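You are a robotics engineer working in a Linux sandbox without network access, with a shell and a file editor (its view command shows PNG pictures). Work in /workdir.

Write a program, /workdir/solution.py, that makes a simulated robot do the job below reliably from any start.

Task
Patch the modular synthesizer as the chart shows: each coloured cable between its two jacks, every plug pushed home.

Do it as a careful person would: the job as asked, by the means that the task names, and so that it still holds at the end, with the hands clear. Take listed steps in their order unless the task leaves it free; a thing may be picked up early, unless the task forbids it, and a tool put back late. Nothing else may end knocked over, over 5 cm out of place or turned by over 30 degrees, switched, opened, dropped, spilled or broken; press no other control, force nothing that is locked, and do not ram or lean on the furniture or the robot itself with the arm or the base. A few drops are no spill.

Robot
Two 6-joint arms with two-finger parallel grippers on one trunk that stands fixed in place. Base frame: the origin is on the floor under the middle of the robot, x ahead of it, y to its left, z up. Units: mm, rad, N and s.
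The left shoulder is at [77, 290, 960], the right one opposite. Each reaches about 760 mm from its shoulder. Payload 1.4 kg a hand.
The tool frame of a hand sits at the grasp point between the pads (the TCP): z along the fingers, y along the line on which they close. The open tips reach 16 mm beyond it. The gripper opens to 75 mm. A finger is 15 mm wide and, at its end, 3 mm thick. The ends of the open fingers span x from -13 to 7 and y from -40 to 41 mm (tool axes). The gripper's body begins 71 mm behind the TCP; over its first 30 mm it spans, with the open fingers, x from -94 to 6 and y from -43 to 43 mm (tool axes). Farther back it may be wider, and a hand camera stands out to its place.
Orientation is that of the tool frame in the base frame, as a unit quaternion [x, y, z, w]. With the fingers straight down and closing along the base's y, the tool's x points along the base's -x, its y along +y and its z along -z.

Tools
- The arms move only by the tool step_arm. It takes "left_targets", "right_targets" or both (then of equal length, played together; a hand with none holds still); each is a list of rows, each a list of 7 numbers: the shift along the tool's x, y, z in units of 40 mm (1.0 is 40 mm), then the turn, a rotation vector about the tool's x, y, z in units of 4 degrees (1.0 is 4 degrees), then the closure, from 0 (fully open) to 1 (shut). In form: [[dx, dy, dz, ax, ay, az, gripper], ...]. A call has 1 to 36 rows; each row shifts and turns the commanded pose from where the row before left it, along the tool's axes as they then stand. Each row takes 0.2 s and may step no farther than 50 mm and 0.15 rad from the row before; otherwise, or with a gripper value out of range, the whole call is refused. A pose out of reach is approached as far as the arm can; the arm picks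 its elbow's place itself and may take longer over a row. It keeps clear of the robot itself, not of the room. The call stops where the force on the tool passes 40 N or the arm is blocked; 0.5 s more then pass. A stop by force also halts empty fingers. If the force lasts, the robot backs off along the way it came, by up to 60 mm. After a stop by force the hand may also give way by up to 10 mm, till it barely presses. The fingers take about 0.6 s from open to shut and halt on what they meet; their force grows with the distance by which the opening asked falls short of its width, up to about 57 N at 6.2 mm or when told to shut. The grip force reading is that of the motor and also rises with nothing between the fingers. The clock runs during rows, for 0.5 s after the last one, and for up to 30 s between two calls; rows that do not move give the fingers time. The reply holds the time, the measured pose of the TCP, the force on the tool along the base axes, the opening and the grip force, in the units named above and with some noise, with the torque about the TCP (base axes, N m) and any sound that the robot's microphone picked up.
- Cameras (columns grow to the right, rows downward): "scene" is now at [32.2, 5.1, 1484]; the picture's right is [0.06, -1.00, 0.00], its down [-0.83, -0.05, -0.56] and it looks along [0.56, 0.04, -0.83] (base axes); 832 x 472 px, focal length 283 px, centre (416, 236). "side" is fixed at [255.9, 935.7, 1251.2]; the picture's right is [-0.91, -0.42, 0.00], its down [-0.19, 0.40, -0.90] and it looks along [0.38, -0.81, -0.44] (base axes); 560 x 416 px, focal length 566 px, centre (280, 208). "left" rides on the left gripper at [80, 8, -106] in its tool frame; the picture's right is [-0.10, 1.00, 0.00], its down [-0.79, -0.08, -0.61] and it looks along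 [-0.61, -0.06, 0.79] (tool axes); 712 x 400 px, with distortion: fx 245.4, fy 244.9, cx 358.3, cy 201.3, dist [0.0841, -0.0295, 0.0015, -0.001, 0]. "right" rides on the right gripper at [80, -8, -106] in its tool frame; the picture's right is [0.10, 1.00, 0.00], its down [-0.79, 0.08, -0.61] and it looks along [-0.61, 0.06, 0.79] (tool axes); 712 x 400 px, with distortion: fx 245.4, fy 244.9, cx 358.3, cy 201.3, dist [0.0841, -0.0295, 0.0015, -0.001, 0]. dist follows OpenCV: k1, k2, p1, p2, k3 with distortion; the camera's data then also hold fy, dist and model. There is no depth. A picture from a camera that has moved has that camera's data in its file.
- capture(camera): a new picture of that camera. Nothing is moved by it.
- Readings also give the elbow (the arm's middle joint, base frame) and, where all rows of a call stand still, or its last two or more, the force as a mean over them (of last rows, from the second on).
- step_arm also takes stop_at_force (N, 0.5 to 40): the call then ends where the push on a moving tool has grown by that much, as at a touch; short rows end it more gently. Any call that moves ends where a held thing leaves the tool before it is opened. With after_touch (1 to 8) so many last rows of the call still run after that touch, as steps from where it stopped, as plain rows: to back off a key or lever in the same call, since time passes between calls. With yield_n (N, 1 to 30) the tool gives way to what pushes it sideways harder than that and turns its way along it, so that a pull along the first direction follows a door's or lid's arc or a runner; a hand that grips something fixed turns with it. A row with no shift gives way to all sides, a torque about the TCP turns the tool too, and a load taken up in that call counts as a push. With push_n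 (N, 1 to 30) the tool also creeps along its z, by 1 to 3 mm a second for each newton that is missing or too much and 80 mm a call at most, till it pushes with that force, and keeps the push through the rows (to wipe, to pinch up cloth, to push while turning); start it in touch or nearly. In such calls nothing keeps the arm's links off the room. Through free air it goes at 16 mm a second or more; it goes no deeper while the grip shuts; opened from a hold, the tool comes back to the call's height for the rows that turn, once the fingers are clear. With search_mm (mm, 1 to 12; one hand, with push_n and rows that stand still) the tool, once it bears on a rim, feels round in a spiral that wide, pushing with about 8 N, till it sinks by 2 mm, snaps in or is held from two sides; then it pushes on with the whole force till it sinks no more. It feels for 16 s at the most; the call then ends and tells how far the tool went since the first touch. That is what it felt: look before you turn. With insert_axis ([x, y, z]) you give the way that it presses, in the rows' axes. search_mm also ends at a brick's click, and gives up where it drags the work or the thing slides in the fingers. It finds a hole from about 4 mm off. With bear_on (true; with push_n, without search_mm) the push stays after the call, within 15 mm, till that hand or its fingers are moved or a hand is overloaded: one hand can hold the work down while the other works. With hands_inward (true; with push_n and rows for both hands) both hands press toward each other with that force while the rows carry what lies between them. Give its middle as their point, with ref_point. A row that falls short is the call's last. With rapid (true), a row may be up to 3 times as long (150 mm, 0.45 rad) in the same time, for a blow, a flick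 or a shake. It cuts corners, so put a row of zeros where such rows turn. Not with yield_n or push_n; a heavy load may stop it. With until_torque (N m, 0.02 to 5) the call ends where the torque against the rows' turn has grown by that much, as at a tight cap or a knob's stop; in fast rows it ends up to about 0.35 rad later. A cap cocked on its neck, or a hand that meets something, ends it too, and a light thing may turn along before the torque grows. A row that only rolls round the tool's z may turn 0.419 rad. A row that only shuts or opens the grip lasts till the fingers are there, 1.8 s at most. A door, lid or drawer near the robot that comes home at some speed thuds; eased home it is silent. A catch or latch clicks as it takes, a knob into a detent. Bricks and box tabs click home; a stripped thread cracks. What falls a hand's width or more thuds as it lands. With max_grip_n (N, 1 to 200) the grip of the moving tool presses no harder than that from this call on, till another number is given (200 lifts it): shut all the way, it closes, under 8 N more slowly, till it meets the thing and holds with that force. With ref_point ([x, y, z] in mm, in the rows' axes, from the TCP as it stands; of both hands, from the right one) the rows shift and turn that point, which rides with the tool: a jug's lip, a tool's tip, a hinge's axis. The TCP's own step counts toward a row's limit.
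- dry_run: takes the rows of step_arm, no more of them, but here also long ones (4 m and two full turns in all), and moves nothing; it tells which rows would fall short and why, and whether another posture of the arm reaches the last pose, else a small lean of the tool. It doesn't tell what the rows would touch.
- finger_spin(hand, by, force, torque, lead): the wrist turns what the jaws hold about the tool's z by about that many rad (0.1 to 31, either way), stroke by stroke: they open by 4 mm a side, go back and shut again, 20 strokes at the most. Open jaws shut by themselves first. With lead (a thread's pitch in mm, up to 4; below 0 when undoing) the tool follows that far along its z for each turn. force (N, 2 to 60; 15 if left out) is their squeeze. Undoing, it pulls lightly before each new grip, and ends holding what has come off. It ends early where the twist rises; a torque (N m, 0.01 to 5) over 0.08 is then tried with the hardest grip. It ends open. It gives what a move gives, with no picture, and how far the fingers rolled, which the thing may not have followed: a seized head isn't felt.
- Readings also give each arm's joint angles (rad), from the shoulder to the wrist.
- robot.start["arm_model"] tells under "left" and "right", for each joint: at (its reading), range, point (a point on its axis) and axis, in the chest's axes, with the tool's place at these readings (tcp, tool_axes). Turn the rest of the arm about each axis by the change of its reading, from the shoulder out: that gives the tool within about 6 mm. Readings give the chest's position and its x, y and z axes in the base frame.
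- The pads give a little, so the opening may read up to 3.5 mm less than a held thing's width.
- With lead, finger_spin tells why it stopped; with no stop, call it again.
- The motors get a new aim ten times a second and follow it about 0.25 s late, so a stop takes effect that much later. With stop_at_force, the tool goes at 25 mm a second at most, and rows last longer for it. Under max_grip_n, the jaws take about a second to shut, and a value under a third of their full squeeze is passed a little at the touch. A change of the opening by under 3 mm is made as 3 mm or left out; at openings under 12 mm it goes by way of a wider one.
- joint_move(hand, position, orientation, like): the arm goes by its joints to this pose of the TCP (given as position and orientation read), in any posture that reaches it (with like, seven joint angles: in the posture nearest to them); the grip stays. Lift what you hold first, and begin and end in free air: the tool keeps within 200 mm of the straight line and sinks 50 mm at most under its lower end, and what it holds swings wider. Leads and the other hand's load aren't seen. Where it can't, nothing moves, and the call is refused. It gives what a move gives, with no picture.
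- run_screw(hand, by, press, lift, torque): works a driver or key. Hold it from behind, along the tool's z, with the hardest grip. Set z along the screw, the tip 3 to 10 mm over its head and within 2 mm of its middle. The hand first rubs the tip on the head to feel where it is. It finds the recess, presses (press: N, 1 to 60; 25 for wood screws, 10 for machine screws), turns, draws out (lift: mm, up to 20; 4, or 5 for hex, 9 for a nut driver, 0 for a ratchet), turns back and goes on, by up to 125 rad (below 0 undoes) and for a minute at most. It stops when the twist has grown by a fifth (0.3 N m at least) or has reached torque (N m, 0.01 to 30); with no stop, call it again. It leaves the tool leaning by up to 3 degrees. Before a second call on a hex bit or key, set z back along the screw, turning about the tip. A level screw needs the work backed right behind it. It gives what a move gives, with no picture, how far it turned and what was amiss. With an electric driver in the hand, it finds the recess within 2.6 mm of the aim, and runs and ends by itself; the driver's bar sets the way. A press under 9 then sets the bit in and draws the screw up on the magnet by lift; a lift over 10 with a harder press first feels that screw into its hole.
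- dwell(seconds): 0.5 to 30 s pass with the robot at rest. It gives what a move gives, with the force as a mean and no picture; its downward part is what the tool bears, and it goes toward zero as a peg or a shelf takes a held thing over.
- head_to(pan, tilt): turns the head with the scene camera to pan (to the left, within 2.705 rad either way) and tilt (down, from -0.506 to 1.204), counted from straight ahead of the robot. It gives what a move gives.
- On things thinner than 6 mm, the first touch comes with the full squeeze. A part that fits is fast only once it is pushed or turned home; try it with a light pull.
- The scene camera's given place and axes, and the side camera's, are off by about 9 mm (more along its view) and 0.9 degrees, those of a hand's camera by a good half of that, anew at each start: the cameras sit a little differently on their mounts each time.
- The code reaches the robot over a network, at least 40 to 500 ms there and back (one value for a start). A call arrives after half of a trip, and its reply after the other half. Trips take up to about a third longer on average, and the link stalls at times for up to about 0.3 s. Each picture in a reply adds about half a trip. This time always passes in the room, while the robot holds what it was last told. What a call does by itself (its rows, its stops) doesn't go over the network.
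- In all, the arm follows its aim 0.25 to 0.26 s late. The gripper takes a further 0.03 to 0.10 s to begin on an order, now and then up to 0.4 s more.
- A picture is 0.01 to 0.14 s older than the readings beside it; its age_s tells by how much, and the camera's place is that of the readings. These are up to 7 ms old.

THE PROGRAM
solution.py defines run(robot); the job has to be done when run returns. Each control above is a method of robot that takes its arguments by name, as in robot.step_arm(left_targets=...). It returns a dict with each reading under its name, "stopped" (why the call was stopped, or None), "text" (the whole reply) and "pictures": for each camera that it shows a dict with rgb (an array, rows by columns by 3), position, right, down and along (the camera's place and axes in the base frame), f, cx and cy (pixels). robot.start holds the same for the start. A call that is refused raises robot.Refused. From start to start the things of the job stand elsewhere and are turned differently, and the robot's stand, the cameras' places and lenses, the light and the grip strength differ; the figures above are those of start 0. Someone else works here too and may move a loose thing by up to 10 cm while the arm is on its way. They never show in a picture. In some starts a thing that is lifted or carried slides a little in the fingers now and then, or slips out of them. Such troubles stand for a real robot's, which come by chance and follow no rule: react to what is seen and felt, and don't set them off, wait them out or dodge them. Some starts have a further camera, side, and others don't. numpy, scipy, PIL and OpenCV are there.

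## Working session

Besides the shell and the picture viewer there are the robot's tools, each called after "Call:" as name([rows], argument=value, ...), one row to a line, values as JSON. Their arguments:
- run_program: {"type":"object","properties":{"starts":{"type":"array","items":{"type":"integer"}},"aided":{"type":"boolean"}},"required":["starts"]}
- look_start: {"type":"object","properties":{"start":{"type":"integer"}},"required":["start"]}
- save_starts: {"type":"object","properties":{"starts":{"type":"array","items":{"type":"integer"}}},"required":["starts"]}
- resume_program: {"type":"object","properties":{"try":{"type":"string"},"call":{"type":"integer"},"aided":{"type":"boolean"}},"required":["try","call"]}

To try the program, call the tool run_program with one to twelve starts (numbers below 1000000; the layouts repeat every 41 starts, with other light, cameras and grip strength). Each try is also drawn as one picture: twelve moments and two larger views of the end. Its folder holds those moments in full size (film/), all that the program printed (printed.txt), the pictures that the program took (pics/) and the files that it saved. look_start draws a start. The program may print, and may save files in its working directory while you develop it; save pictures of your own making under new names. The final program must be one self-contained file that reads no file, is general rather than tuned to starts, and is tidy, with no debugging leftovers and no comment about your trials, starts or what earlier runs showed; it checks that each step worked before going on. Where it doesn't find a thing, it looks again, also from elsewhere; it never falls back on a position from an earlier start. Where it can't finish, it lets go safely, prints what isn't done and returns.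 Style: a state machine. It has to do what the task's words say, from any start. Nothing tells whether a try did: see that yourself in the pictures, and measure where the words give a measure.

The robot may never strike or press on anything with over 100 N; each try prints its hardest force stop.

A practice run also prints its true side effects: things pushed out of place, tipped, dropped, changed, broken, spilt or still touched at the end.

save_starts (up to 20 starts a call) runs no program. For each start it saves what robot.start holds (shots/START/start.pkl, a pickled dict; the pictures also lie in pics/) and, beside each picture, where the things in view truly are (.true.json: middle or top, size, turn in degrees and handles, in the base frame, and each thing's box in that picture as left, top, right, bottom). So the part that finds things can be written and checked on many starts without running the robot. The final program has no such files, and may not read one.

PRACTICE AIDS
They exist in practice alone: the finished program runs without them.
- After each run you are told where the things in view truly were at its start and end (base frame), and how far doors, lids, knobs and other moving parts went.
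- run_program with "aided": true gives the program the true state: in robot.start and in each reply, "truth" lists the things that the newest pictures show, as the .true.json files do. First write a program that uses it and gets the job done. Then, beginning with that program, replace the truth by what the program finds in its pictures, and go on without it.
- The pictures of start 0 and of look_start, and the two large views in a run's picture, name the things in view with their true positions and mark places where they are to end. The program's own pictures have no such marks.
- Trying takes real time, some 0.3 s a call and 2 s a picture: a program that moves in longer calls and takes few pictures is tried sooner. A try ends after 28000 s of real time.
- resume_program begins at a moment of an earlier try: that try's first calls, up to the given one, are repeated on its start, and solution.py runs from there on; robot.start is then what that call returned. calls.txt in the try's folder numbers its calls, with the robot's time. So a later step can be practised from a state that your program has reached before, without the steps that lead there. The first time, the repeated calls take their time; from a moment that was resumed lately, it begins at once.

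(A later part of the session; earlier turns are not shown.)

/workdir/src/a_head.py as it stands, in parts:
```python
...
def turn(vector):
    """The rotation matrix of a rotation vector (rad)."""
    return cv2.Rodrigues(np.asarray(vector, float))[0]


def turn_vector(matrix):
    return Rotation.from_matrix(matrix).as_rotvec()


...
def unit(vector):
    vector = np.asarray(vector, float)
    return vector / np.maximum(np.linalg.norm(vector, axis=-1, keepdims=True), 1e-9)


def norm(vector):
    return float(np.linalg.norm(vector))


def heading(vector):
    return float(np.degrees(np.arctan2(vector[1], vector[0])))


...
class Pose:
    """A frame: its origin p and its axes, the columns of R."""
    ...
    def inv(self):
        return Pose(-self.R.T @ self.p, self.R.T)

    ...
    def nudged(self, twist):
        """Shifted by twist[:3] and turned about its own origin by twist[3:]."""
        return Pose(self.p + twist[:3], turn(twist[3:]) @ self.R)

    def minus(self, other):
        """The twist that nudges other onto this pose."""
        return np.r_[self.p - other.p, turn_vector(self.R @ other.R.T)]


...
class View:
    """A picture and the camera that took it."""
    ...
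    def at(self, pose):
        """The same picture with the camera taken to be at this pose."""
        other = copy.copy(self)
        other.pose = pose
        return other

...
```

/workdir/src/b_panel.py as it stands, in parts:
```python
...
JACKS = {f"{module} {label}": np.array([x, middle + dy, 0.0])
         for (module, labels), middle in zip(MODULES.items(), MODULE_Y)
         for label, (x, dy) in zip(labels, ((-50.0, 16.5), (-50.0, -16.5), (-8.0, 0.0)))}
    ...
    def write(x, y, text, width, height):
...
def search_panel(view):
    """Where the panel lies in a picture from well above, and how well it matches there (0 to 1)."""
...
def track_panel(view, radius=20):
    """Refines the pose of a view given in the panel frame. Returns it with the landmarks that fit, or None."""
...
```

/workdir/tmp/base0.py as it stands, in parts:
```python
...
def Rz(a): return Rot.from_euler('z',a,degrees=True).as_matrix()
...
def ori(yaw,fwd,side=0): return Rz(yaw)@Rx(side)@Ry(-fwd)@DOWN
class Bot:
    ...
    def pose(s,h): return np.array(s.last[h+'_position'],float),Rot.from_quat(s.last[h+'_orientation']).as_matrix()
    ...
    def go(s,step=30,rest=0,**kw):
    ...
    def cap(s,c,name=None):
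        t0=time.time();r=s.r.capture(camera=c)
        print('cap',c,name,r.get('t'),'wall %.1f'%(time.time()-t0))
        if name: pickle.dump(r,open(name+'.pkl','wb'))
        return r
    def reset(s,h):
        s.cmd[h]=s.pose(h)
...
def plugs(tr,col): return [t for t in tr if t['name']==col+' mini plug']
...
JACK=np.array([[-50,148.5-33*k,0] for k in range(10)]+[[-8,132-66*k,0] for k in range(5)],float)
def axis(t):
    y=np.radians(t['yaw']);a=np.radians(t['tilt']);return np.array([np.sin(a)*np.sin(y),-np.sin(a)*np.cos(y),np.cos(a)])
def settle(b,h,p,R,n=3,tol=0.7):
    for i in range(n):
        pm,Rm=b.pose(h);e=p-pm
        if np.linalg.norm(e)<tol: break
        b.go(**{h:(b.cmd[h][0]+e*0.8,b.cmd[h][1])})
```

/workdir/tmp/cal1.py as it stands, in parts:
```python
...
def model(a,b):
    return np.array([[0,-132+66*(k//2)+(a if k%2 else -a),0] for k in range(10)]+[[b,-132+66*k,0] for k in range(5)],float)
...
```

View /workdir/tmp/a.png

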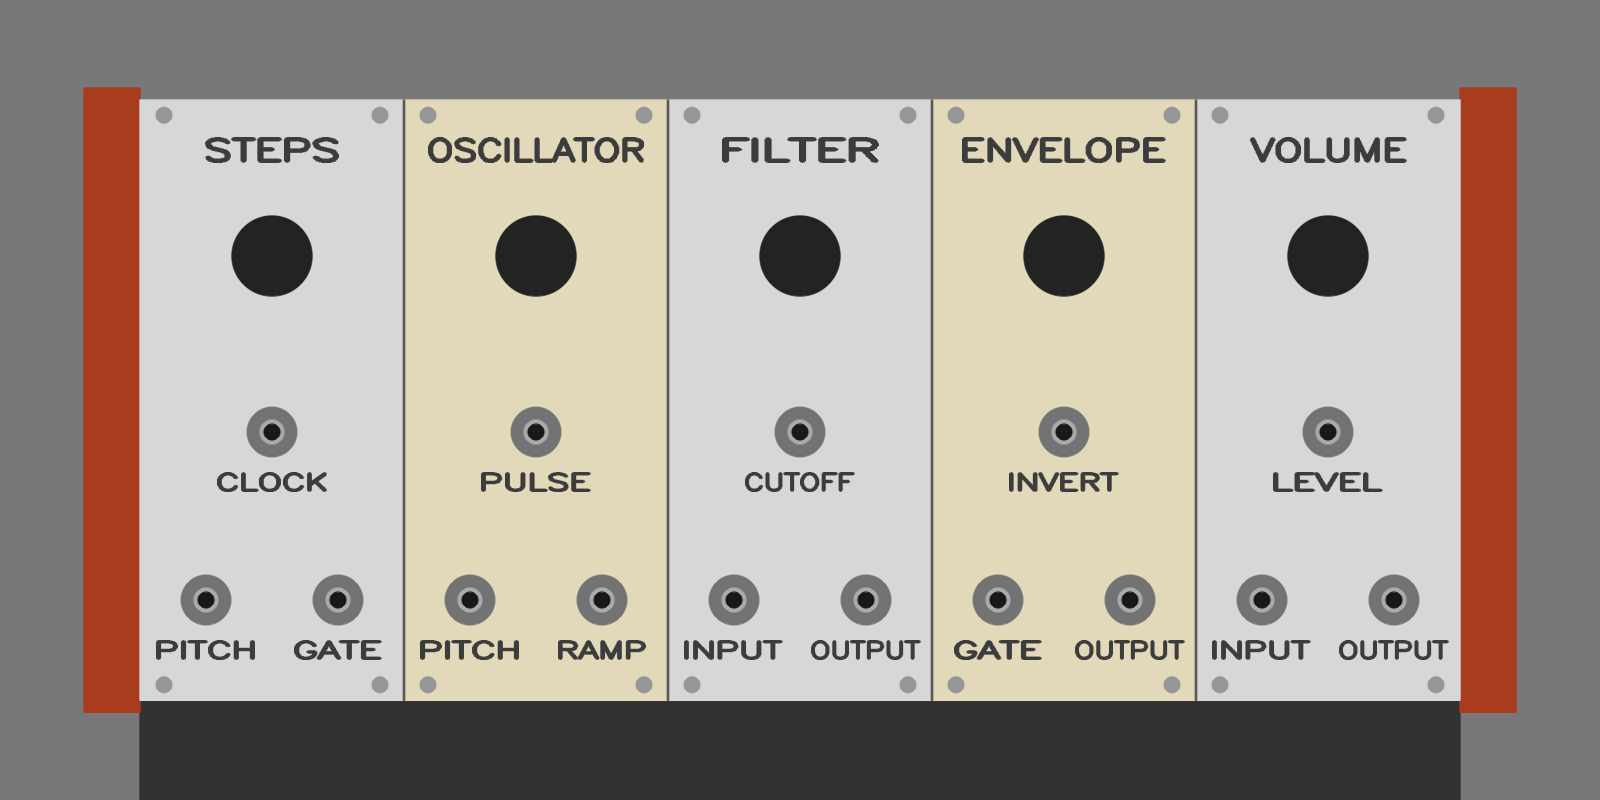

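```bash
cd /workdir; cat > tmp/ex.py <<'E'
def tip_of(b,J,cam='side'):
    t=max(plugs(b.r.capture(camera=cam)['truth'],'green'),key=lambda t:t['centre'][2]);a=axis(t);tip=t['centre']-25*a
    print('  tip-jack',tip-J,'tilt',t['tilt'],t['yaw'],a,b.last['left_moment'],[l for l in b.last['text'].split('\n') if 'sound' in l or 'click' in l or 'hear' in l])
    return tip,a
def run(robot):
    b=Bot(robot)
    tr=robot.start['truth']
    P=sorted(plugs(tr,'green'),key=lambda t:-t['centre'][1])[1];print(P)
    b.go(left=([250,450,1000],ori(30,0)),right=([265,-350,976],ori(0,0)))
    S,sc=search_panel(View(b.cap('scene')['pictures']['scene']));sy=heading(S.R[:,0]);print(S.p,sy,sc)
    sc=np.array([521,233,788])-Rz(sy)@[36,-132,0];S=Pose(sc,Rz(sy));print(sc)
    yaw=P['yaw']+90;c=np.array(P['centre']);ax=Rz(yaw)@[-1,0,0]
    R=ori(yaw,-27);g=c-ax*3
    tcp=g-R@[0,0,8]
    b.go(left=(tcp+[0,0,150],R,0.6))
    b.go(left=(tcp+[0,0,25],R))
    r=b.go(left=(tcp+[0,0,-12],R),step=3,stop_at_force=8)
    b.reset('left');p,R=b.pose('left')
    b.go(left=(p,R,1),rest=4)
    b.go(left=(p+[0,0,60],R))
    J=sc+Rz(sy)@JACK[6];print('jack',J)
    R=ori(sy,63)
    b.go(left=(np.r_[p[:2],880],R))
    b.go(left=(J+[0,0,75],R))
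    for k,dz in enumerate((30,30,15,15,5,5,5)):
        v=View(b.cap('left','h%d'%k)['pictures']['left'])
        r=track_panel(v.at(S.inv()@v.pose),30)
        if r: d=(S@r[0]).minus(v.pose);print('   track',d[:3],np.degrees(d[3:]),len(r[1]))
        tip,a=tip_of(b,J)
        D=Rot.from_rotvec(np.cross(a,[0,0,1])).as_matrix()
        pm,Rm=b.pose('left');R=D@Rm;p=J+[0,0,dz]+D@(pm-tip)
        b.go(left=(p,R));settle(b,'left',p,R)
    b.cap('left','pre');tip_of(b,J)
    p,R=b.cmd['left']
    for k in range(16):
        b.go(left=(p-[0,0,3*(k+1)],R),rest=2);tip_of(b,J)
    b.cap('left','post')
E
cat src/a_head.py src/b_panel.py tmp/base0.py tmp/ex.py > solution.py
```

```text
(no output)
```

Call:
run_program(starts=[20], aided=true)

```text
start 20: the program crashed; ended at 38 s after 30 calls; force stops 0; side effects: modular tempo knob was changed; picture: runs/007_start20/film.png
truly, at the start (base frame, mm): yellow synth cable middle [478.0, 45.0, 751.0]; yellow mini plug middle [366.0, 52.0, 754.0], turned -84.0 degrees; yellow mini plug middle [370.0, 16.0, 754.0], turned -84.0 degrees; red synth cable middle [485.0, -25.0, 751.0]; red mini plug middle [373.0, -18.0, 754.0], turned -84.0 degrees; red mini plug middle [377.0, -54.0, 754.0], turned -84.0 degrees; blue synth cable middle [499.0, -164.0, 751.0]; blue mini plug middle [387.0, -157.0, 754.0], turned -84.0 degrees; blue mini plug middle [391.0, -193.0, 754.0], turned -84.0 degrees; green synth cable middle [472.0, 114.0, 751.0]; green mini plug middle [359.0, 121.0, 754.0], turned -84.0 degrees; green mini plug middle [363.0, 86.0, 754.0], turned -84.0 degrees; purple synth cable middle [492.0, -94.0, 751.0]; purple mini plug middle [380.0, -88.0, 754.0], turned -84.0 degrees; purple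 mini plug middle [384.0, -123.0, 754.0], turned -84.0 degrees; modular gain knob middle [521.0, 233.0, 796.0], turned to 218.0 degrees (shut 0.0, open 270.0)
truly, at the end (base frame, mm): yellow synth cable middle [478.0, 45.0, 751.0]; yellow mini plug middle [366.0, 52.0, 754.0], turned -84.0 degrees; yellow mini plug middle [370.0, 16.0, 754.0], turned -84.0 degrees; red synth cable middle [485.0, -25.0, 751.0]; red mini plug middle [373.0, -18.0, 754.0], turned -84.0 degrees; red mini plug middle [377.0, -54.0, 754.0], turned -84.0 degrees; blue synth cable middle [499.0, -164.0, 751.0]; blue mini plug middle [387.0, -157.0, 754.0], turned -84.0 degrees; blue mini plug middle [391.0, -193.0, 754.0], turned -84.0 degrees; green synth cable middle [472.0, 114.0, 751.0]; green mini plug middle [359.0, 121.0, 754.0], turned -84.0 degrees; green mini plug middle [363.0, 86.0, 754.0], turned -84.0 degrees; purple synth cable middle [492.0, -94.0, 751.0]; purple mini plug middle [380.0, -88.0, 754.0], turned -84.0 degrees; purple mini plug middle [384.0, -123.0, 754.0], turned -84.0 degrees; modular tune knob middle [530.0, 431.0, 796.0], turned to 107.0 degrees (shut 0.0, open 270.0)
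truly, parts that move: modular gain knob turns from 0 (shut) to 270 (open) degrees: 218 at the start, 218 to 218 on the way, 218 at the end; modular decay knob turns from 0 (shut) to 270 (open) degrees: 181 at the start, 181 to 181 on the way, 181 at the end; modular tempo knob turns from 0 (shut) to 270 (open) degrees: 70 at the start, 70 to 70 on the way, 70 at the end; modular tune knob turns from 0 (shut) to 270 (open) degrees: 107 at the start, 107 to 107 on the way, 107 at the end
542.3 510.  817. ] err [ -3.8  -36.41  12.41] [ 0.02 -6.94  0.04] F [0.2, -0.7, 0.9] gap 0.0 40.2 None [] wall 0.2
left t 24.5 n 1 p [540.3 511.4 812.7] err [ -8.65 -43.99  11.68] [-0.23 -6.49  0.12] F [-1.3, -0.6, 0.4] gap 0.0 40.2 None [] wall 0.2
cap left h1 None wall 0.4
  tip-jack [ -54.07 -194.84  -34.  ] tilt 90 -84.0 [-0.99 -0.1   0.  ] [0.01, -0.03, 0.04] []
left t 25.5 n 8 p [541.2 511.6 814.1] err [ -12.63 -190.38  129.41] [  6.06 -57.1   -0.14] F [-1.1, -0.7, 0.5] gap 0.0 40.0 None [] wall 0.2
left t 26.3 n 7 p [540.5 512.  812.2] err [ -23.44 -342.28  231.04] [  6.06 -57.1   -0.14] F [-0.3, -1.3, 0.4] gap 0.0 39.7 None [] wall 0.3
left t 27.2 n 7 p [541.9 514.1 812.6] err [ -32.7  -492.16  333.44] [  6.2  -57.55  -0.15] F [-1.2, -0.8, 0.3] gap 0.0 39.5 None [] wall 0.2
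left t 27.9 n 7 p [540.4 514.2 812.2] err [ -43.75 -642.36  435.37] [  6.06 -57.1   -0.14] F [-1.0, -0.8, 0.2] gap 0.0 39.8 None [] wall 0.2
cap left h2 None wall 0.3
  tip-jack [ -54.07 -194.84  -34.  ] tilt 90 -84.0 [-0.99 -0.1   0.  ] [-0.02, -0.04, 0.04] []
left t 32.4 n 18 p [293.6  42.6 902.5] err [-259.73 -662.11  233.41] [  4.45 -57.2   -1.56] F [-1.4, 1.7, -0.9] gap 0.0 40.6 None [] wall 1.0
left t 36.1 n 20 p [484.2 444.7 994.8] err [-276.92 -789.71  512.44] [  7.12 -57.41  -0.41] F [-2.9, -1.0, -1.3] gap 0.0 40.4 None [] wall 0.9
left t 37.0 n 12 p [482.5 445.3 991.9] err [-333.93 -997.12  770.1 ] [  6.76 -56.85  -0.33] F [-1.1, -0.4, 0.2] gap 0.0 40.1 None [] wall 0.2
left t 37.9 n 12 p [485.8 448.4 990.3] err [ -387.3  -1201.55  1026.75] [  6.89 -57.19  -0.34] F [0.7, 0.2, 0.6] gap 0.0 39.8 None [] wall 0.2
cap left h3 None wall 0.5
   track [ 2.   -2.31 -8.48] [ 3.57 -0.69 -1.48] 9
  tip-jack [ -54.07 -194.84  -34.  ] tilt 90 -84.0 [-0.99 -0.1   0.  ] [0.01, 0.05, 0.04] []
Traceback (most recent call last):
  File "solution.py", line 406, in run
    b.go(left=(p,R));settle(b,'left',p,R)
    ~~~~^^^^^^^^^^^^
  File "solution.py", line 335, in go
    s.last=s.r.step_arm(**a,**kw)
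           ~~~~~~~~~~~~^^^^^^^^^^
Refused: the rows must be a list of 1 to 36 entries
```

```bash
cd /workdir; R=runs/007_start20; grep -v "^cap" $R/printed.txt | head -18 | cut -c1-260; python3 -c "
import json
for i in range(20):
  pass
print(open('$R/calls.txt').read()[:300])"
```

```text
{'name': 'green mini plug', 'centre': [363.0, 86.0, 754.0], 'size': [10.0, 10.0, 50.0], 'yaw': -84.0, 'tilt': 90, 'foot_top_z': [749.0, 759.0]}
left t 2.4 n 9 p [250.8 450.2 999.5] err [ 0.8  0.2 -0.5] [ 0.61 -0.07  0.85] F [-2.1, -0.9, -1.8] gap 75.2 0.2 None [] wall 0.5
right t 2.4 n 9 p [ 265.9 -348.5  975.2] err [ 0.9  1.5 -0.8] [-0.11  0.34 -1.26] F [1.8, -0.1, 0.3] gap 75.2 0.0 None [] wall 0.5
[486.26 378.05 788.  ] -2.0 0.7737370133399963
[489.63 366.18 788.  ]
left t 7.3 n 14 p [348.1 157.7 924.9] err [-21.5   71.01  13.77] [ 1.42 -6.1   4.01] F [-3.5, 1.3, -0.2] gap 30.4 0.0 None [] wall 0.9
left t 8.9 n 5 p [353.6 159.4 805.6] err [-16.    72.71  19.47] [ 2.11 -4.39  4.77] F [-0.9, -0.6, 0.2] gap 30.4 0.0 None [] wall 0.3
left t 11.7 n 13 p [355.2 161.1 781.9] err [-14.4   74.41  32.77] [ 2.04 -4.28  5.02] F [2.4, -1.7, 1.1] gap 30.4 0.1 stopped in row 11 (left hand): the force on the tool changed by as much as was asked; the commanded pose now lies on the row's line, as far al
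left t 13.5 n 1 p [356.8 160.9 781.3] err [ 1.6 -0.2 -0.6] [-0.11 -0.48 -0.21] F [1.7, -0.7, -0.4] gap 0.0 40.6 None [] wall 0.4
left t 14.5 n 2 p [360.3 159.7 836.1] err [ 5.1 -1.4 -5.8] [-0.59 -1.81 -0.33] F [0.6, -0.3, -0.6] gap 0.0 39.8 None [] wall 0.2
jack [437.93 318.45 788.  ]
left t 17.6 n 13 p [350.7 161.7 871.3] err [-4.5  0.6 -8.7] [-0.08  1.66 -0.89] F [0.7, 0.2, 1.0] gap 0.0 40.2 None [] wall 0.8
left t 19.4 n 6 p [437.6 320.7 859.2] err [-0.33  2.25 -3.8 ] [-0.76 -0.17  1.27] F [-1.5, 0.3, 1.5] gap 0.0 40.3 None [] wall 0.4
   track [ 3.57 -3.61  4.56] [ 3.03 -1.33  2.68] 12
  tip-jack [ -54.07 -194.84  -34.  ] tilt 90 -84.0 [-0.99 -0.1   0.  ] [-0.03, 0.05, 0.03] []
left t 22.2 n 9 p [547.4 501.2 815.7] err [  1.54 -20.03   3.17] [ 0.03 -7.52  0.08] F [-1.8, -1.6, -0.6] gap 0.0 40.1 None [] wall 0.6
left t 22.9 n 1 p [544.  509.8 819.3] err [ -0.62 -27.46   9.3 ] [ 0.14 -7.29  0.07] F [-1.5, 0.1, 0.5] gap 0.0 39.3 None [] wall 0.2
left t 23.7 n 1 p [542.3 510.  817. ] err [ -3.8  -36.41  12.41] [ 0.02 -6.94  0.04] F [0.2, -0.7, 0.9] gap 0.0 40.2 None [] wall 0.2
1 2.4 s step_arm
2 2.5 s capture
3 7.3 s step_arm
4 8.9 s step_arm
5 11.7 s step_arm
6 13.5 s step_arm
7 14.5 s step_arm
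8 17.6 s step_arm
9 19.4 s step_arm
10 19.5 s capture
11 19.8 s capture
12 22.2 s step_arm
13 22.9 s step_arm
14 23.7 s step_arm
15 24.5 s step_arm
16 24.6 s capture
17 24.7 s cap
```

```bash
cd /workdir; cat > src/c_arm.py <<'E'
# ---------------------------------------------------------------- arms

class Kinematics:
    """The six turning joints of one arm, from robot.start["arm_model"]."""

    def __init__(self, model, chest):
        self.used = [i for i, axis in enumerate(model["axis"]) if norm(axis) > 0.5]
        self.home = np.array(model["at"], float)[self.used]
        self.limits = np.array(model["range"], float)[self.used]
        self.points = np.array(model["point"], float)[self.used] + chest
        self.axes = unit(np.array(model["axis"], float)[self.used])
        u, _, vt = np.linalg.svd(np.array(model["tool_axes"], float).T)
        self.tool = Pose(np.array(model["tcp"]) + chest, u @ vt)

    def chain(self, joints):
        """The tool's pose, and each joint's point and axis."""
        R, p = np.eye(3), np.zeros(3)
        points, axes = np.empty((6, 3)), np.empty((6, 3))
        for i in range(6):
            points[i], axes[i] = R @ self.points[i] + p, R @ self.axes[i]
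            step = turn(axes[i] * (joints[i] - self.home[i]))
            R, p = step @ R, step @ (p - points[i]) + points[i]
        return Pose(p, R) @ self.tool, points, axes

    def forward(self, joints):
        return self.chain(joints)[0]

    def solve(self, goal, seed=None, margin=0.0):
        """The joint angles for a tool pose, or None if it is out of reach by this margin (rad)."""
        joints = np.array(self.home if seed is None else seed, float)
        low, high = self.limits[:, 0] + margin, self.limits[:, 1] - margin
        low[2] = max(low[2], 0.3 + 3 * margin)
        before = np.inf
        for count in range(40):
            tool, points, axes = self.chain(joints)
            miss = np.r_[(goal.p - tool.p) / 200, cv2.Rodrigues(goal.R @ tool.R.T)[0].ravel()]
            if norm(miss) < 2e-5:
                return joints
            if count > 8 and norm(miss) > 0.97 * before:
                break
            before = norm(miss)
            jacobian = np.vstack([np.cross(axes, tool.p - points).T / 200, axes.T])
            step = np.linalg.solve(jacobian.T @ jacobian + 2e-4 * np.eye(6), jacobian.T @ miss)
            joints = np.clip(joints + step * min(1.0, 0.6 / np.abs(step).max()), low, high)
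        return None


E
cat > tmp/base1.py <<'E'
import time,pickle
np.set_printoptions(precision=2,suppress=True,linewidth=200)
KEYS=('t:','left_','right_','chest','head','left joints','right joints')
def notes(r): return [l for l in r['text'].split('\n') if not l.startswith(KEYS)]
class Bot:
    def __init__(s,robot):
        s.r=robot;s.last=robot.start;H=('left','right')
        s.k={h:Kinematics(robot.start['arm_model'][h],np.array([0,0,960.])) for h in H}
        s.cmd={h:s.pose(h) for h in H}
        s.g={h:0. if s.last[h+'_finger_gap']>74 else (1. if s.last[h+'_grasp_force']>10 else 1-s.last[h+'_finger_gap']/75) for h in H}
    def q(s,h): return np.array(s.last[h+'_joint angles'])[s.k[h].used]
    def pose(s,h): return Pose(s.last[h+'_position'],s.k[h].forward(s.q(h)).R)
    def path(s,h,goal,step,joint):
        a=s.cmd[h]
        if joint:
            q0=s.k[h].solve(a,s.q(h));q0=s.q(h) if q0 is None else q0
            q1=s.k[h].solve(goal,q0);assert q1 is not None,('unreachable',goal.p)
            P=[s.k[h].forward(q0+(q1-q0)*u) for u in np.linspace(0,1,11)]
            L=sum(max(norm(x.minus(y)[:3])/step,norm(x.minus(y)[3:])/.11) for x,y in zip(P,P[1:]));n=int(L)+1
            return [s.k[h].forward(q0+(q1-q0)*(i+1)/n) for i in range(n)]
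        d=goal.minus(a);n=int(max(norm(d[:3])/step,norm(d[3:])/.12))+1
        return [a.nudged(d*(i+1)/n) for i in range(n)]
    def play(s,h,P,g=None,rest=0,quiet=False,**kw):
        if g is not None: s.g[h]=g
        rows=[]
        for x in P:
            d=s.cmd[h].inv()@x;rows.append([float(v) for v in (*(d.p/40),*(np.degrees(turn_vector(d.R))/4),s.g[h])]);s.cmd[h]=x
        rows+=[[0,0,0,0,0,0,s.g[h]]]*rest;t0=time.time()
        while rows:
            s.last=s.r.step_arm(**{h+'_targets':rows[:36]},**kw);rows=rows[36:]
        d=s.pose(h).minus(s.cmd[h])
        if not quiet: print(h,'t',s.last['t'],'p',s.pose(h).p,'err',d[:3],np.degrees(d[3:]),'F',s.last[h+'_force'],'gap',s.last[h+'_finger_gap'],s.last[h+'_grasp_force'],notes(s.last),'w%.1f'%(time.time()-t0))
        if s.last['stopped']: s.cmd[h]=s.pose(h)
        return s.last
    def go(s,h,p,R,g=None,step=30,joint=False,**kw):
        return s.play(h,s.path(h,Pose(p,R),step,joint),g,**kw)
    def cap(s,c,name=None):
        r=s.r.capture(camera=c);s.truth=r.get('truth')
        if name: pickle.dump({**s.last,**r},open(name+'.pkl','wb'))
        return View(r['pictures'][c])
    def settle(s,h,p,n=3,tol=0.7):
        for i in range(n):
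            e=p-s.pose(h).p
            if norm(e)<tol or norm(e)>15: break
            s.go(h,s.cmd[h].p+e*0.8,s.cmd[h].R)
def plugs(tr,col): return [t for t in tr if t['name']==col+' mini plug']
def axis(t):
    y=np.radians(t['yaw']);a=np.radians(t['tilt']);return np.array([np.sin(a)*np.sin(y),-np.sin(a)*np.cos(y),np.cos(a)])
ori=hand_axes;Rz=about_z
def tip_of(b,J,cam='side',col='green'):
    b.cap(cam)
    t=min(plugs(b.truth,col),key=lambda t:norm(t['centre']-J));a=axis(t);tip=t['centre']-25*a
    print('  tip-jack',tip-J,'tilt',t['tilt'],t['yaw'],a,b.last['left_moment'])
    return tip,a
E
cat > tmp/ex.py <<'E'
def run(robot):
    b=Bot(robot)
    tr=robot.start['truth']
    P=sorted(plugs(tr,'green'),key=lambda t:-t['centre'][1])[1];print(P)
    b.go('right',[265,-350,976],ori(0,0))
    b.go('left',[400,300,900],ori(0,50),joint=True)
    k=b.k['left'];q0=k.solve(b.cmd['left'],b.q('left'));log=[]
    for j in range(6):
        for d in [.03,.032,.034,.036,.034,.03,.026,.022,.018,.014,0.01,-.03,-.026,-.022,-.018,-.014,0]:
            q=q0.copy();q[j]+=d
            b.play('left',[k.forward(q)],quiet=True)
            log.append((j,d,b.q('left')-q0,b.pose('left').p,b.last['left_force']))
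        print(j,np.array([[l[1],l[2][j]] for l in log[-17:]]).T*1000)
    pickle.dump(log,open('fric.pkl','wb'))
    sy=-2
    sc=np.array([521,233,788])-Rz(sy)@[36,-132,0];S=Pose(sc,Rz(sy));print(sc)
    yaw=P['yaw']+90;c=np.array(P['centre']);ax=Rz(yaw)@[-1,0,0]
    R=ori(yaw,-27);g=c-ax*3
    tcp=g-R@[0,0,8]
    b.go('left',tcp+[0,0,80],R,0.6,joint=True)
    b.go('left',tcp+[0,0,25],R)
    r=b.go('left',tcp+[0,0,-12],R,step=3,stop_at_force=8)
    p=b.pose('left').p
    b.go('left',p,b.cmd['left'].R,1,rest=4)
    b.go('left',p+[0,0,60],R)
    assert b.last['left_finger_gap']>5
    J=S(JACKS['ENVELOPE GATE']);print('jack',J)
    R=ori(sy,63)
    b.go('left',np.r_[p[:2],880],R,joint=True)
    b.go('left',J+[0,0,75],R)
    for k,dz in enumerate((30,30,15,15,5,5,5)):
        v=b.cap('left','h%d'%k)
        r=track_panel(v.at(S.inv()@v.pose),30)
        if r: d=(S@r[0]).minus(v.pose);print('   track',d[:3],np.degrees(d[3:]),len(r[1]))
        tip,a=tip_of(b,J)
        D=turn(np.cross(a,[0,0,1]))
        m=b.pose('left');R=D@m.R;p=J+[0,0,dz]+D@(m.p-tip)
        b.go('left',p,R);b.settle('left',p)
    b.cap('left','pre');tip_of(b,J)
    c=b.cmd['left']
    for k in range(16):
        b.go('left',c.p-[0,0,3*(k+1)],c.R,rest=2);tip_of(b,J)
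    b.cap('left','post')
E
cat src/a_head.py src/b_panel.py src/c_arm.py tmp/base1.py tmp/ex.py > solution.py
```

```text
(no output)
```

Call:
run_program(starts=[20], aided=true)

```text
start 20: the program crashed; ended at 84 s after 104 calls; force stops 0; side effects: none; picture: runs/008_start20/film.png
truly, at the start (base frame, mm): yellow synth cable middle [478.0, 45.0, 751.0]; yellow mini plug middle [366.0, 52.0, 754.0], turned -84.0 degrees; yellow mini plug middle [370.0, 16.0, 754.0], turned -84.0 degrees; red synth cable middle [485.0, -25.0, 751.0]; red mini plug middle [373.0, -18.0, 754.0], turned -84.0 degrees; red mini plug middle [377.0, -54.0, 754.0], turned -84.0 degrees; blue synth cable middle [499.0, -164.0, 751.0]; blue mini plug middle [387.0, -157.0, 754.0], turned -84.0 degrees; blue mini plug middle [391.0, -193.0, 754.0], turned -84.0 degrees; green synth cable middle [472.0, 114.0, 751.0]; green mini plug middle [359.0, 121.0, 754.0], turned -84.0 degrees; green mini plug middle [363.0, 86.0, 754.0], turned -84.0 degrees; purple synth cable middle [492.0, -94.0, 751.0]; purple mini plug middle [380.0, -88.0, 754.0], turned -84.0 degrees; purple mini plug middle [384.0, -123.0, 754.0], turned -84.0 degrees; modular gain knob middle [521.0, 233.0, 796.0], turned to 218.0 degrees (shut 0.0, open 270.0)
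truly, at the end (base frame, mm): yellow synth cable middle [478.0, 45.0, 751.0]; yellow mini plug middle [366.0, 52.0, 754.0], turned -84.0 degrees; yellow mini plug middle [370.0, 16.0, 754.0], turned -84.0 degrees; red synth cable middle [485.0, -25.0, 751.0]; red mini plug middle [373.0, -18.0, 754.0], turned -84.0 degrees; red mini plug middle [377.0, -54.0, 754.0], turned -84.0 degrees; blue synth cable middle [499.0, -164.0, 751.0]; blue mini plug middle [387.0, -157.0, 754.0], turned -84.0 degrees; blue mini plug middle [391.0, -193.0, 754.0], turned -84.0 degrees; green synth cable middle [472.0, 114.0, 751.0]; green mini plug middle [359.0, 121.0, 754.0], turned -84.0 degrees; green mini plug middle [363.0, 86.0, 754.0], turned -84.0 degrees; purple synth cable middle [492.0, -94.0, 751.0]; purple mini plug middle [380.0, -88.0, 754.0], turned -84.0 degrees; purple mini plug middle [384.0, -123.0, 754.0], turned -84.0 degrees; modular decay knob middle [524.0, 299.0, 796.0], turned to 181.0 degrees (shut 0.0, open 270.0)
truly, parts that move: modular gain knob turns from 0 (shut) to 270 (open) degrees: 218 at the start, 218 to 218 on the way, 218 at the end; modular decay knob turns from 0 (shut) to 270 (open) degrees: 181 at the start, 181 to 181 on the way, 181 at the end
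right t 2.2 p [ 263.9 -348.5  976.2] err [-1.1  1.5  0.2] [-0.14  0.22 -1.38] F [1.1, -0.1, 1.3] gap 75.2 0.0 [] w0.4
left t 4.4 p [392.7 298.6 892. ] err [-7.3 -1.4 -8. ] [-0.68  3.04  0.5 ] F [1.5, 0.2, -0.3] gap 75.2 0.1 [] w0.4
0 [[ 30.    32.    34.    36.    34.    30.    26.    22.    18.    14.    10.   -30.   -26.   -22.   -18.   -14.     0.  ]
 [ 24.05  28.05  30.05  38.05  37.05  33.05  23.05  19.05  16.05  12.05   9.05 -30.95 -27.95 -22.95 -18.95 -13.95  -1.95]]
1 [[ 30.    32.    34.    36.    34.    30.    26.    22.    18.    14.    10.   -30.   -26.   -22.   -18.   -14.     0.  ]
 [ 27.36  27.36  32.36  32.36  32.36  32.36  32.36  27.36  25.36  14.36  14.36 -26.64 -26.64 -19.64 -19.64 -14.64  -4.64]]
2 [[ 30.    32.    34.    36.    34.    30.    26.    22.    18.    14.    10.   -30.   -26.   -22.   -18.   -14.     0.  ]
 [ 28.73  32.73  37.73  37.73  37.73  34.73  25.73  25.73  18.73  13.73  13.73 -28.27 -27.27 -25.27 -16.27 -13.27  -0.27]]
3 [[ 30.    32.    34.    36.    34.    30.    26.    22.    18.    14.    10.   -30.   -26.   -22.   -18.   -14.     0.  ]
 [ 16.91  18.91  18.91  18.91  18.91  18.91  18.91  18.91  18.91  18.91  18.91 -19.09 -26.09 -26.09 -25.09 -25.09 -18.09]]
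4 [[ 30.    32.    34.    36.    34.    30.    26.    22.    18.    14.    10.   -30.   -26.   -22.   -18.   -14.     0.  ]
 [ 17.17  21.17  28.17  29.17  29.17  28.17  29.17  28.17  24.17  24.17  24.17 -13.83 -20.83 -20.83 -18.83 -18.83  -8.83]]
5 [[ 30.    32.    34.    36.    34.    30.    26.    22.    18.    14.    10.   -30.   -26.   -22.   -18.   -14.     0.  ]
 [ 19.15  21.15  21.15  30.15  33.15  31.15  31.15  31.15  24.15  23.15  23.15 -15.85 -20.85 -20.85 -18.85 -18.85  -9.85]]
[489.63 366.18 788.  ]
Traceback (most recent call last):
  File "solution.py", line 424, in run
    b.go('left',tcp+[0,0,80],R,0.6,joint=True)
    ~~~~^^^^^^^^^^^^^^^^^^^^^^^^^^^^^^^^^^^^^^
  File "solution.py", line 386, in go
    return s.play(h,s.path(h,Pose(p,R),step,joint),g,**kw)
                    ~~~~~~^^^^^^^^^^^^^^^^^^^^^^^^
  File "solution.py", line 367, in path
    q1=s.k[h].solve(goal,q0);assert q1 is not None,('unreachable',goal.p)
                                    ^^^^^^^^^^^^^^
AssertionError: ('unreachable', array([369.6 ,  86.69, 841.13]))
```

```bash
cd /workdir; R=$(ls -d runs/* | tail -1); echo $R; head -75 $R/printed.txt | cut -c1-230
```

```text
runs/008_start20
{'name': 'green mini plug', 'centre': [363.0, 86.0, 754.0], 'size': [10.0, 10.0, 50.0], 'yaw': -84.0, 'tilt': 90, 'foot_top_z': [749.0, 759.0]}
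right t 2.2 p [ 263.9 -348.5  976.2] err [-1.1  1.5  0.2] [-0.14  0.22 -1.38] F [1.1, -0.1, 1.3] gap 75.2 0.0 [] w0.4
left t 4.4 p [392.7 298.6 892. ] err [-7.3 -1.4 -8. ] [-0.68  3.04  0.5 ] F [1.5, 0.2, -0.3] gap 75.2 0.1 [] w0.4
0 [[ 30.    32.    34.    36.    34.    30.    26.    22.    18.    14.    10.   -30.   -26.   -22.   -18.   -14.     0.  ]
 [ 24.05  28.05  30.05  38.05  37.05  33.05  23.05  19.05  16.05  12.05   9.05 -30.95 -27.95 -22.95 -18.95 -13.95  -1.95]]
1 [[ 30.    32.    34.    36.    34.    30.    26.    22.    18.    14.    10.   -30.   -26.   -22.   -18.   -14.     0.  ]
 [ 27.36  27.36  32.36  32.36  32.36  32.36  32.36  27.36  25.36  14.36  14.36 -26.64 -26.64 -19.64 -19.64 -14.64  -4.64]]
2 [[ 30.    32.    34.    36.    34.    30.    26.    22.    18.    14.    10.   -30.   -26.   -22.   -18.   -14.     0.  ]
 [ 28.73  32.73  37.73  37.73  37.73  34.73  25.73  25.73  18.73  13.73  13.73 -28.27 -27.27 -25.27 -16.27 -13.27  -0.27]]
3 [[ 30.    32.    34.    36.    34.    30.    26.    22.    18.    14.    10.   -30.   -26.   -22.   -18.   -14.     0.  ]
 [ 16.91  18.91  18.91  18.91  18.91  18.91  18.91  18.91  18.91  18.91  18.91 -19.09 -26.09 -26.09 -25.09 -25.09 -18.09]]
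4 [[ 30.    32.    34.    36.    34.    30.    26.    22.    18.    14.    10.   -30.   -26.   -22.   -18.   -14.     0.  ]
 [ 17.17  21.17  28.17  29.17  29.17  28.17  29.17  28.17  24.17  24.17  24.17 -13.83 -20.83 -20.83 -18.83 -18.83  -8.83]]
5 [[ 30.    32.    34.    36.    34.    30.    26.    22.    18.    14.    10.   -30.   -26.   -22.   -18.   -14.     0.  ]
 [ 19.15  21.15  21.15  30.15  33.15  31.15  31.15  31.15  24.15  23.15  23.15 -15.85 -20.85 -20.85 -18.85 -18.85  -9.85]]
[489.63 366.18 788.  ]
Traceback (most recent call last):
  File "solution.py", line 424, in run
    b.go('left',tcp+[0,0,80],R,0.6,joint=True)
    ~~~~^^^^^^^^^^^^^^^^^^^^^^^^^^^^^^^^^^^^^^
  File "solution.py", line 386, in go
    return s.play(h,s.path(h,Pose(p,R),step,joint),g,**kw)
                    ~~~~~~^^^^^^^^^^^^^^^^^^^^^^^^
  File "solution.py", line 367, in path
    q1=s.k[h].solve(goal,q0);assert q1 is not None,('unreachable',goal.p)
                                    ^^^^^^^^^^^^^^
AssertionError: ('unreachable', array([369.6 ,  86.69, 841.13]))
```

```bash
cd /workdir; python3 - <<'E'
s=open('tmp/ex.py').read()
a=s.index("    b.go('left',[400,300,900]");z=s.index("    sy=-2")
s=s[:a]+s[z:]
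s=s.replace("b.go('left',tcp+[0,0,80],R,0.6,joint=True)","b.go('left',tcp+[0,0,120],ori(yaw,-10),0.6,joint=True)").replace("b.go('left',p+[0,0,60],R)","b.go('left',p+[0,0,60],ori(yaw,-15))")
open('tmp/ex.py','w').write(s)
E
cat src/a_head.py src/b_panel.py src/c_arm.py tmp/base1.py tmp/ex.py > solution.py
```

```text
(no output)
```

Call:
run_program(starts=[20], aided=true)

```text
start 20: the program ran to its end; ended at 59 s after 82 calls; force stops 0; side effects: modular green b is still touched; picture: runs/009_start20/film.png
truly, at the start (base frame, mm): yellow synth cable middle [478.0, 45.0, 751.0]; yellow mini plug middle [366.0, 52.0, 754.0], turned -84.0 degrees; yellow mini plug middle [370.0, 16.0, 754.0], turned -84.0 degrees; red synth cable middle [485.0, -25.0, 751.0]; red mini plug middle [373.0, -18.0, 754.0], turned -84.0 degrees; red mini plug middle [377.0, -54.0, 754.0], turned -84.0 degrees; blue synth cable middle [499.0, -164.0, 751.0]; blue mini plug middle [387.0, -157.0, 754.0], turned -84.0 degrees; blue mini plug middle [391.0, -193.0, 754.0], turned -84.0 degrees; green synth cable middle [472.0, 114.0, 751.0]; green mini plug middle [359.0, 121.0, 754.0], turned -84.0 degrees; green mini plug middle [363.0, 86.0, 754.0], turned -84.0 degrees; purple synth cable middle [492.0, -94.0, 751.0]; purple mini plug middle [380.0, -88.0, 754.0], turned -84.0 degrees; purple mini plug middle [384.0, -123.0, 754.0], turned -84.0 degrees; modular gain knob middle [521.0, 233.0, 796.0], turned to 218.0 degrees (shut 0.0, open 270.0)
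truly, at the end (base frame, mm): yellow synth cable middle [478.0, 45.0, 751.0]; yellow mini plug middle [366.0, 52.0, 754.0], turned -84.0 degrees; yellow mini plug middle [370.0, 16.0, 754.0], turned -84.0 degrees; red synth cable middle [485.0, -25.0, 751.0]; red mini plug middle [373.0, -18.0, 754.0], turned -84.0 degrees; red mini plug middle [377.0, -54.0, 754.0], turned -84.0 degrees; blue synth cable middle [499.0, -164.0, 751.0]; blue mini plug middle [387.0, -157.0, 754.0], turned -84.0 degrees; blue mini plug middle [391.0, -193.0, 754.0], turned -84.0 degrees; green synth cable middle [488.0, 214.0, 780.0]; green mini plug middle [360.0, 144.0, 745.0], turned 115.0 degrees; green mini plug middle [450.0, 318.0, 794.0], turned -93.0 degrees; purple synth cable middle [492.0, -94.0, 751.0]; purple mini plug middle [380.0, -88.0, 754.0], turned -84.0 degrees; purple mini plug middle [384.0, -123.0, 754.0], turned -84.0 degrees; modular decay knob middle [524.0, 299.0, 796.0], turned to 181.0 degrees (shut 0.0, open 270.0)
truly, parts that move: modular gain knob turns from 0 (shut) to 270 (open) degrees: 218 at the start, 218 to 218 on the way, 218 at the end; modular decay knob turns from 0 (shut) to 270 (open) degrees: 181 at the start, 181 to 181 on the way, 181 at the end
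h, approached as far as the arm can: row 1 (row 1: joint 4 at its end (1 is at the shoulder); short by 4.0 mm and 0.0 rad)'] w0.3
  tip-jack [35.9  -1.75  6.39] tilt 84 -93.0 [-0.99  0.05  0.1 ] [0.0, 0.01, 0.0]
left t 49.7 p [452.7 316.6 812.2] err [ 2.69  0.32 38.42] [ -2.84 -56.6   -0.03] F [-5.4, -0.4, 0.2] gap 8.4 57.8 [] w0.5
  tip-jack [36.9  -1.75  5.39] tilt 84 -93.0 [-0.99  0.05  0.1 ] [-0.02, -0.01, -0.01]
left t 51.0 p [452.2 316.2 810.7] err [ 2.19 -0.08 39.92] [ -2.63 -56.46  -0.35] F [4.4, 0.6, 3.1] gap 8.4 58.1 [] w0.7
  tip-jack [35.9  -1.75  3.39] tilt 84 -93.0 [-0.99  0.05  0.1 ] [0.0, 0.01, 0.04]
left t 51.9 p [452.2 316.2 810.7] err [ 2.19 -0.08 42.92] [ -2.63 -56.46  -0.35] F [4.4, 0.9, 2.7] gap 8.4 57.7 ['left hand out of reach, approached as far as the arm can: row 1 (row 1: joint 4 at its end (1 is at the shoulder); short by 4.0 mm and 0.0 rad)'] w0.3
  tip-jack [35.9  -1.75  3.39] tilt 84 -93.0 [-0.99  0.05  0.1 ] [-0.01, 0.03, 0.0]
left t 53.2 p [453.1 316.2 810.2] err [ 3.09 -0.08 45.42] [ -2.64 -56.35  -0.34] F [-5.7, 0.6, 1.4] gap 8.4 57.5 [] w0.6
  tip-jack [36.9  -1.75  3.39] tilt 84 -93.0 [-0.99  0.05  0.1 ] [-0.03, -0.02, 0.02]
left t 54.4 p [453.2 316.2 809.9] err [ 3.19 -0.08 48.12] [ -2.65 -56.06  -0.33] F [-5.6, -0.2, 4.0] gap 8.4 57.8 [] w0.4
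  tip-jack [36.9  -1.75  3.39] tilt 84 -93.0 [-0.99  0.05  0.1 ] [-0.04, 0.0, -0.05]
left t 55.3 p [453.2 316.2 809.9] err [ 3.19 -0.08 51.12] [ -2.7  -56.06  -0.43] F [-4.0, 0.0, 4.6] gap 8.4 57.9 ['left hand out of reach, approached as far as the arm can: row 1 (row 1: joint 4 at its end (1 is at the shoulder); short by 4.0 mm and 0.0 rad)'] w0.3
  tip-jack [36.9  -1.75  3.39] tilt 84 -93.0 [-0.99  0.05  0.1 ] [-0.03, 0.01, 0.01]
left t 56.6 p [453.4 316.5 809.8] err [ 3.39  0.22 54.02] [ -2.52 -56.06  -0.29] F [6.4, 1.0, 8.1] gap 8.4 57.9 [] w0.5
  tip-jack [36.9  -1.75  3.39] tilt 84 -93.0 [-0.99  0.05  0.1 ] [-0.03, 0.02, -0.02]
left t 57.9 p [453.9 316.3 809.3] err [ 3.89  0.02 56.52] [ -2.58 -55.88  -0.39] F [-4.1, 0.1, 4.7] gap 8.4 58.8 [] w0.4
  tip-jack [36.94 -1.75  3.82] tilt 85 -93.0 [-0.99  0.05  0.09] [0.01, 0.01, 0.03]
left t 58.7 p [453.9 316.3 809.3] err [ 3.89  0.02 59.52] [ -2.58 -55.94  -0.39] F [-3.2, -1.2, 7.0] gap 8.4 58.3 ['left hand out of reach, approached as far as the arm can: row 1 (row 1: joint 4 at its end (1 is at the shoulder); short by 5.0 mm and 0.0 rad)'] w0.3
  tip-jack [36.94 -1.75  3.82] tilt 85 -93.0 [-0.99  0.05  0.09] [-0.01, 0.02, 0.0]
```

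```bash
cd /workdir; R=$(ls -d runs/* | tail -1); echo $R; head -55 $R/printed.txt | cut -c1-200
```

```text
runs/009_start20
{'name': 'green mini plug', 'centre': [363.0, 86.0, 754.0], 'size': [10.0, 10.0, 50.0], 'yaw': -84.0, 'tilt': 90, 'foot_top_z': [749.0, 759.0]}
right t 2.2 p [ 264.3 -348.8  976.7] err [-0.7  1.2  0.7] [-0.12  0.33 -1.27] F [1.0, -0.1, 1.2] gap 75.2 0.0 [] w0.4
[489.63 366.18 788.  ]
left t 4.0 p [368.9  91.2 882.1] err [-0.7   4.51  0.97] [ 0.48 -0.12 -0.85] F [-3.0, 2.0, -0.8] gap 30.4 0.1 [] w0.4
left t 5.4 p [372.6  87.3 784.3] err [ 3.    0.61 -1.83] [ 0.69 -1.38  0.3 ] F [-3.5, 1.1, 0.1] gap 30.4 0.1 [] w0.3
left t 7.9 p [367.8  86.9 774. ] err [-1.8   0.21 24.87] [0.07 0.7  0.54] F [0.7, -0.5, 2.6] gap 30.4 0.0 ["stopped in row 10 (left hand): the force on the tool changed by as much as was asked; the co
left t 9.7 p [368.5  86.2 774.4] err [ 0.7 -0.7  0.4] [-0.03 -0.18 -0.08] F [0.2, -0.3, 0.3] gap 8.4 57.9 [] w0.6
left t 10.9 p [366.   87.6 832. ] err [-1.8  0.7 -2. ] [-0.36  0.49 -0.97] F [4.1, -1.0, -0.8] gap 8.4 57.9 [] w0.9
jack [437.93 318.45 788.  ]
left t 14.1 p [363.2  87.8 871.2] err [-4.6  0.9 -8.8] [ 0.64  1.7  -1.15] F [1.8, -1.5, -0.4] gap 8.4 58.5 [] w2.5
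left t 16.5 p [437.2 320.  858.4] err [-0.73  1.55 -4.6 ] [-0.35  0.44  1.22] F [-1.3, -0.2, 0.9] gap 8.4 57.9 [] w1.8
   track [ 3.23 -3.72  4.08] [ 2.99 -1.33  2.44] 12
  tip-jack [ 8.81 -0.42 49.06] tilt 4 -89.0 [-0.07 -0.    1.  ] [-0.04, 0.03, 0.04]
left t 17.6 p [433.6 318.7 840.5] err [ 3.7  -1.75  0.55] [-0.15 -1.19 -0.72] F [-1.0, -0.3, 0.8] gap 8.4 58.1 [] w0.5
left t 18.4 p [431.  320.8 838.1] err [ 4.06 -1.04 -1.41] [-0.25 -0.74 -0.47] F [1.6, -0.2, -0.7] gap 8.4 57.5 [] w0.5
left t 19.2 p [429.4 320.8 839.1] err [ 3.34 -0.76 -1.89] [-0.25 -0.74 -0.47] F [2.1, -0.2, -2.5] gap 8.4 57.8 [] w0.5
left t 19.9 p [429.5 320.3 840. ] err [ 3.05 -0.98 -1.67] [-0.24 -0.91 -0.53] F [0.5, -0.2, -2.2] gap 8.4 58.2 [] w0.4
   track [ 4.46 -3.63  3.8 ] [ 3.04 -1.36  1.47] 18
  tip-jack [ 1.68  1.59 28.14] tilt 6 -89.0 [-0.1  -0.    0.99] [-0.03, -0.03, -0.06]
left t 21.1 p [438.  319.2 846.4] err [7.64 0.45 3.61] [-0.21 -2.91 -0.27] F [-1.1, 0.3, -2.5] gap 8.4 58.0 [] w0.5
left t 22.0 p [425.4 317.6 836.3] err [ 1.15 -0.79 -3.6 ] [-0.42 -0.17 -0.3 ] F [1.6, 0.4, -1.5] gap 8.4 58.5 [] w0.6
left t 22.7 p [431.2 318.7 844.1] err [ 2.98 -0.61 -0.99] [-0.31 -1.37 -0.3 ] F [-0.3, 0.1, -2.5] gap 8.4 58.3 [] w0.6
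left t 23.5 p [430.8 318.8 843.4] err [ 3.24 -0.55 -0.64] [-0.33 -1.14 -0.3 ] F [-0.7, 0.0, -1.0] gap 8.4 58.2 [] w0.4
   track [ 4.48 -3.16  1.83] [ 3.17 -1.43  1.34] 18
  tip-jack [ 4.84  1.63 30.46] tilt 11 -89.0 [-0.19 -0.    0.98] [-0.04, -0.07, 0.01]
left t 24.9 p [439.4 315.2 834.1] err [ 8.49 -2.05  4.34] [-0.39 -2.64 -0.48] F [-1.6, -0.4, 0.2] gap 8.4 58.0 [] w0.6
left t 25.7 p [425.8 316.9 823.6] err [ 1.68 -2.   -2.69] [-0.46 -0.04 -0.4 ] F [1.5, 0.2, -1.2] gap 8.4 57.5 [] w0.6
left t 26.4 p [431.9 318.1 829.2] err [ 3.7  -1.08 -2.02] [-0.33 -1.01 -0.33] F [0.1, -0.6, -1.9] gap 8.4 58.1 [] w0.5
left t 27.2 p [431.9 316.9 830. ] err [ 4.49 -1.6  -1.67] [-0.25 -0.94 -0.42] F [0.6, 0.2, -1.6] gap 8.4 57.5 [] w0.4
   track [ 4.4  -3.16 -0.88] [ 3.29 -1.45  0.61] 17
  tip-jack [ 9.03 -1.45 14.66] tilt 21 -90.0 [-0.36 -0.    0.93] [0.0, -0.03, 0.01]
left t 28.8 p [446.  316.6 836.6] err [12.58 -1.75  2.72] [-0.5  -3.36 -0.4 ] F [-1.9, -0.3, 0.0] gap 8.4 58.1 [] w0.8
left t 29.6 p [425.3 317.8 829.9] err [ 1.95 -1.95 -1.81] [-0.47 -0.17 -0.29] F [2.2, -0.2, 0.1] gap 8.4 58.0 [] w0.6
left t 30.4 p [434.3 318.2 834.6] err [ 4.45 -1.99 -0.3 ] [-0.35 -1.32 -0.41] F [-2.8, 0.7, -0.7] gap 8.4 58.1 [] w0.5
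left t 31.1 p [434.1 318.5 834.8] err [ 4.96 -1.81  0.47] [-0.36 -1.2  -0.41] F [-2.0, 0.8, -0.4] gap 8.4 58.4 [] w0.3
   track [ 3.68 -4.01 -5.55] [ 3.29 -1.45 -0.75] 19
  tip-jack [17.14 -0.73 18.85] tilt 40 -91.0 [-0.64  0.01  0.77] [-0.05, -0.01, 0.02]
left t 33.3 p [448.6 317.7 825.6] err [10.7  -1.17 -2.35] [-0.36 -3.3  -0.63] F [-3.6, -0.4, 0.1] gap 8.4 58.7 [] w1.2
left t 34.1 p [429.9 318.2 827.6] err [ 0.56 -1.6  -2.23] [-0.56  0.02 -0.38] F [3.4, 0.1, 0.2] gap 8.4 58.2 [] w0.7
left t 34.9 p [441.4 319.2 829.7] err [ 5.65 -1.13 -0.4 ] [-0.46 -1.58 -0.33] F [-3.6, 0.1, -0.3] gap 8.4 57.9 [] w0.5
left t 35.7 p [436.1 318.8 827.7] err [ 3.15 -1.26 -1.  ] [-0.53 -0.5  -0.38] F [1.8, -0.2, 0.3] gap 8.4 57.9 [] w0.6
   track [ -2.06  -3.65 -14.32] [ 2.26 -1.96 -2.66] 16
  tip-jack [21.18 -1.71 17.53] tilt 75 -93.0 [-0.96  0.05  0.26] [-0.03, 0.02, -0.01]
left t 37.1 p [443.3 319.4 824.9] err [0.22 0.36 0.3 ] [ -2.75 -47.03  -0.37] F [-4.5, 0.3, -0.2] gap 8.4 57.9 ['left hand out of reach, approached as far as the arm can: row 2 (row 2: joint 4 at its 
   track [ -2.9   -2.46 -16.93] [ 1.94 -2.64 -2.79] 17
  tip-jack [22.9   0.25 19.39] tilt 84 -93.0 [-0.99  0.05  0.1 ] [-0.04, -0.05, -0.03]
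left t 38.3 p [437.4 318.9 825.8] err [-5.64  0.93  8.55] [ -2.96 -55.58  -0.02] F [2.7, 0.3, 0.3] gap 8.4 58.1 ['left hand out of reach, approached as far as the arm can: row 1 (row 1: joint 4 at its
left t 39.1 p [440.5 318.7 826. ] err [-7.05  1.48 15.59] [ -2.9  -55.98  -0.  ] F [-5.5, -0.2, 0.3] gap 8.4 58.3 ['left hand out of reach, approached as far as the arm can: row 1 (row 1: joint 4 at i
left t 39.9 p [442.5 318.4 824.3] err [-7.08  1.77 20.89] [ -3.01 -55.99   0.03] F [-5.7, 0.2, 0.1] gap 8.4 58.1 ['left hand out of reach, approached as far as the arm can: row 1 (row 1: joint 4 at it
left t 40.7 p [444.3 317.2 822.3] err [-5.71  0.92 24.52] [ -3.12 -55.98  -0.18] F [-1.0, 0.3, 1.4] gap 8.4 58.5 [] w0.5
  tip-jack [27.9  -1.75 15.39] tilt 84 -93.0 [-0.99  0.05  0.1 ] [-0.03, 0.02, -0.01]
left t 41.6 p [444.3 317.2 822.2] err [-5.71  0.92 27.42] [ -3.03 -55.98  -0.1 ] F [0.1, -0.7, 0.5] gap 8.4 57.9 ['left hand out of reach, approached as far as the arm can: row 1 (row 1: joint 4 at it
  tip-jack [27.9  -1.75 15.39] tilt 84 -93.0 [-0.99  0.05  0.1 ] [-0.01, 0.05, 0.0]
left t 42.9 p [446.7 317.  819.2] err [-3.31  0.72 27.42] [ -3.02 -56.21  -0.11] F [-4.1, -1.0, 0.1] gap 8.4 57.7 [] w0.6
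  tip-jack [29.9  -1.75 12.39] tilt 84 -93.0 [-0.99  0.05  0.1 ] [-0.03, -0.03, -0.01]
```

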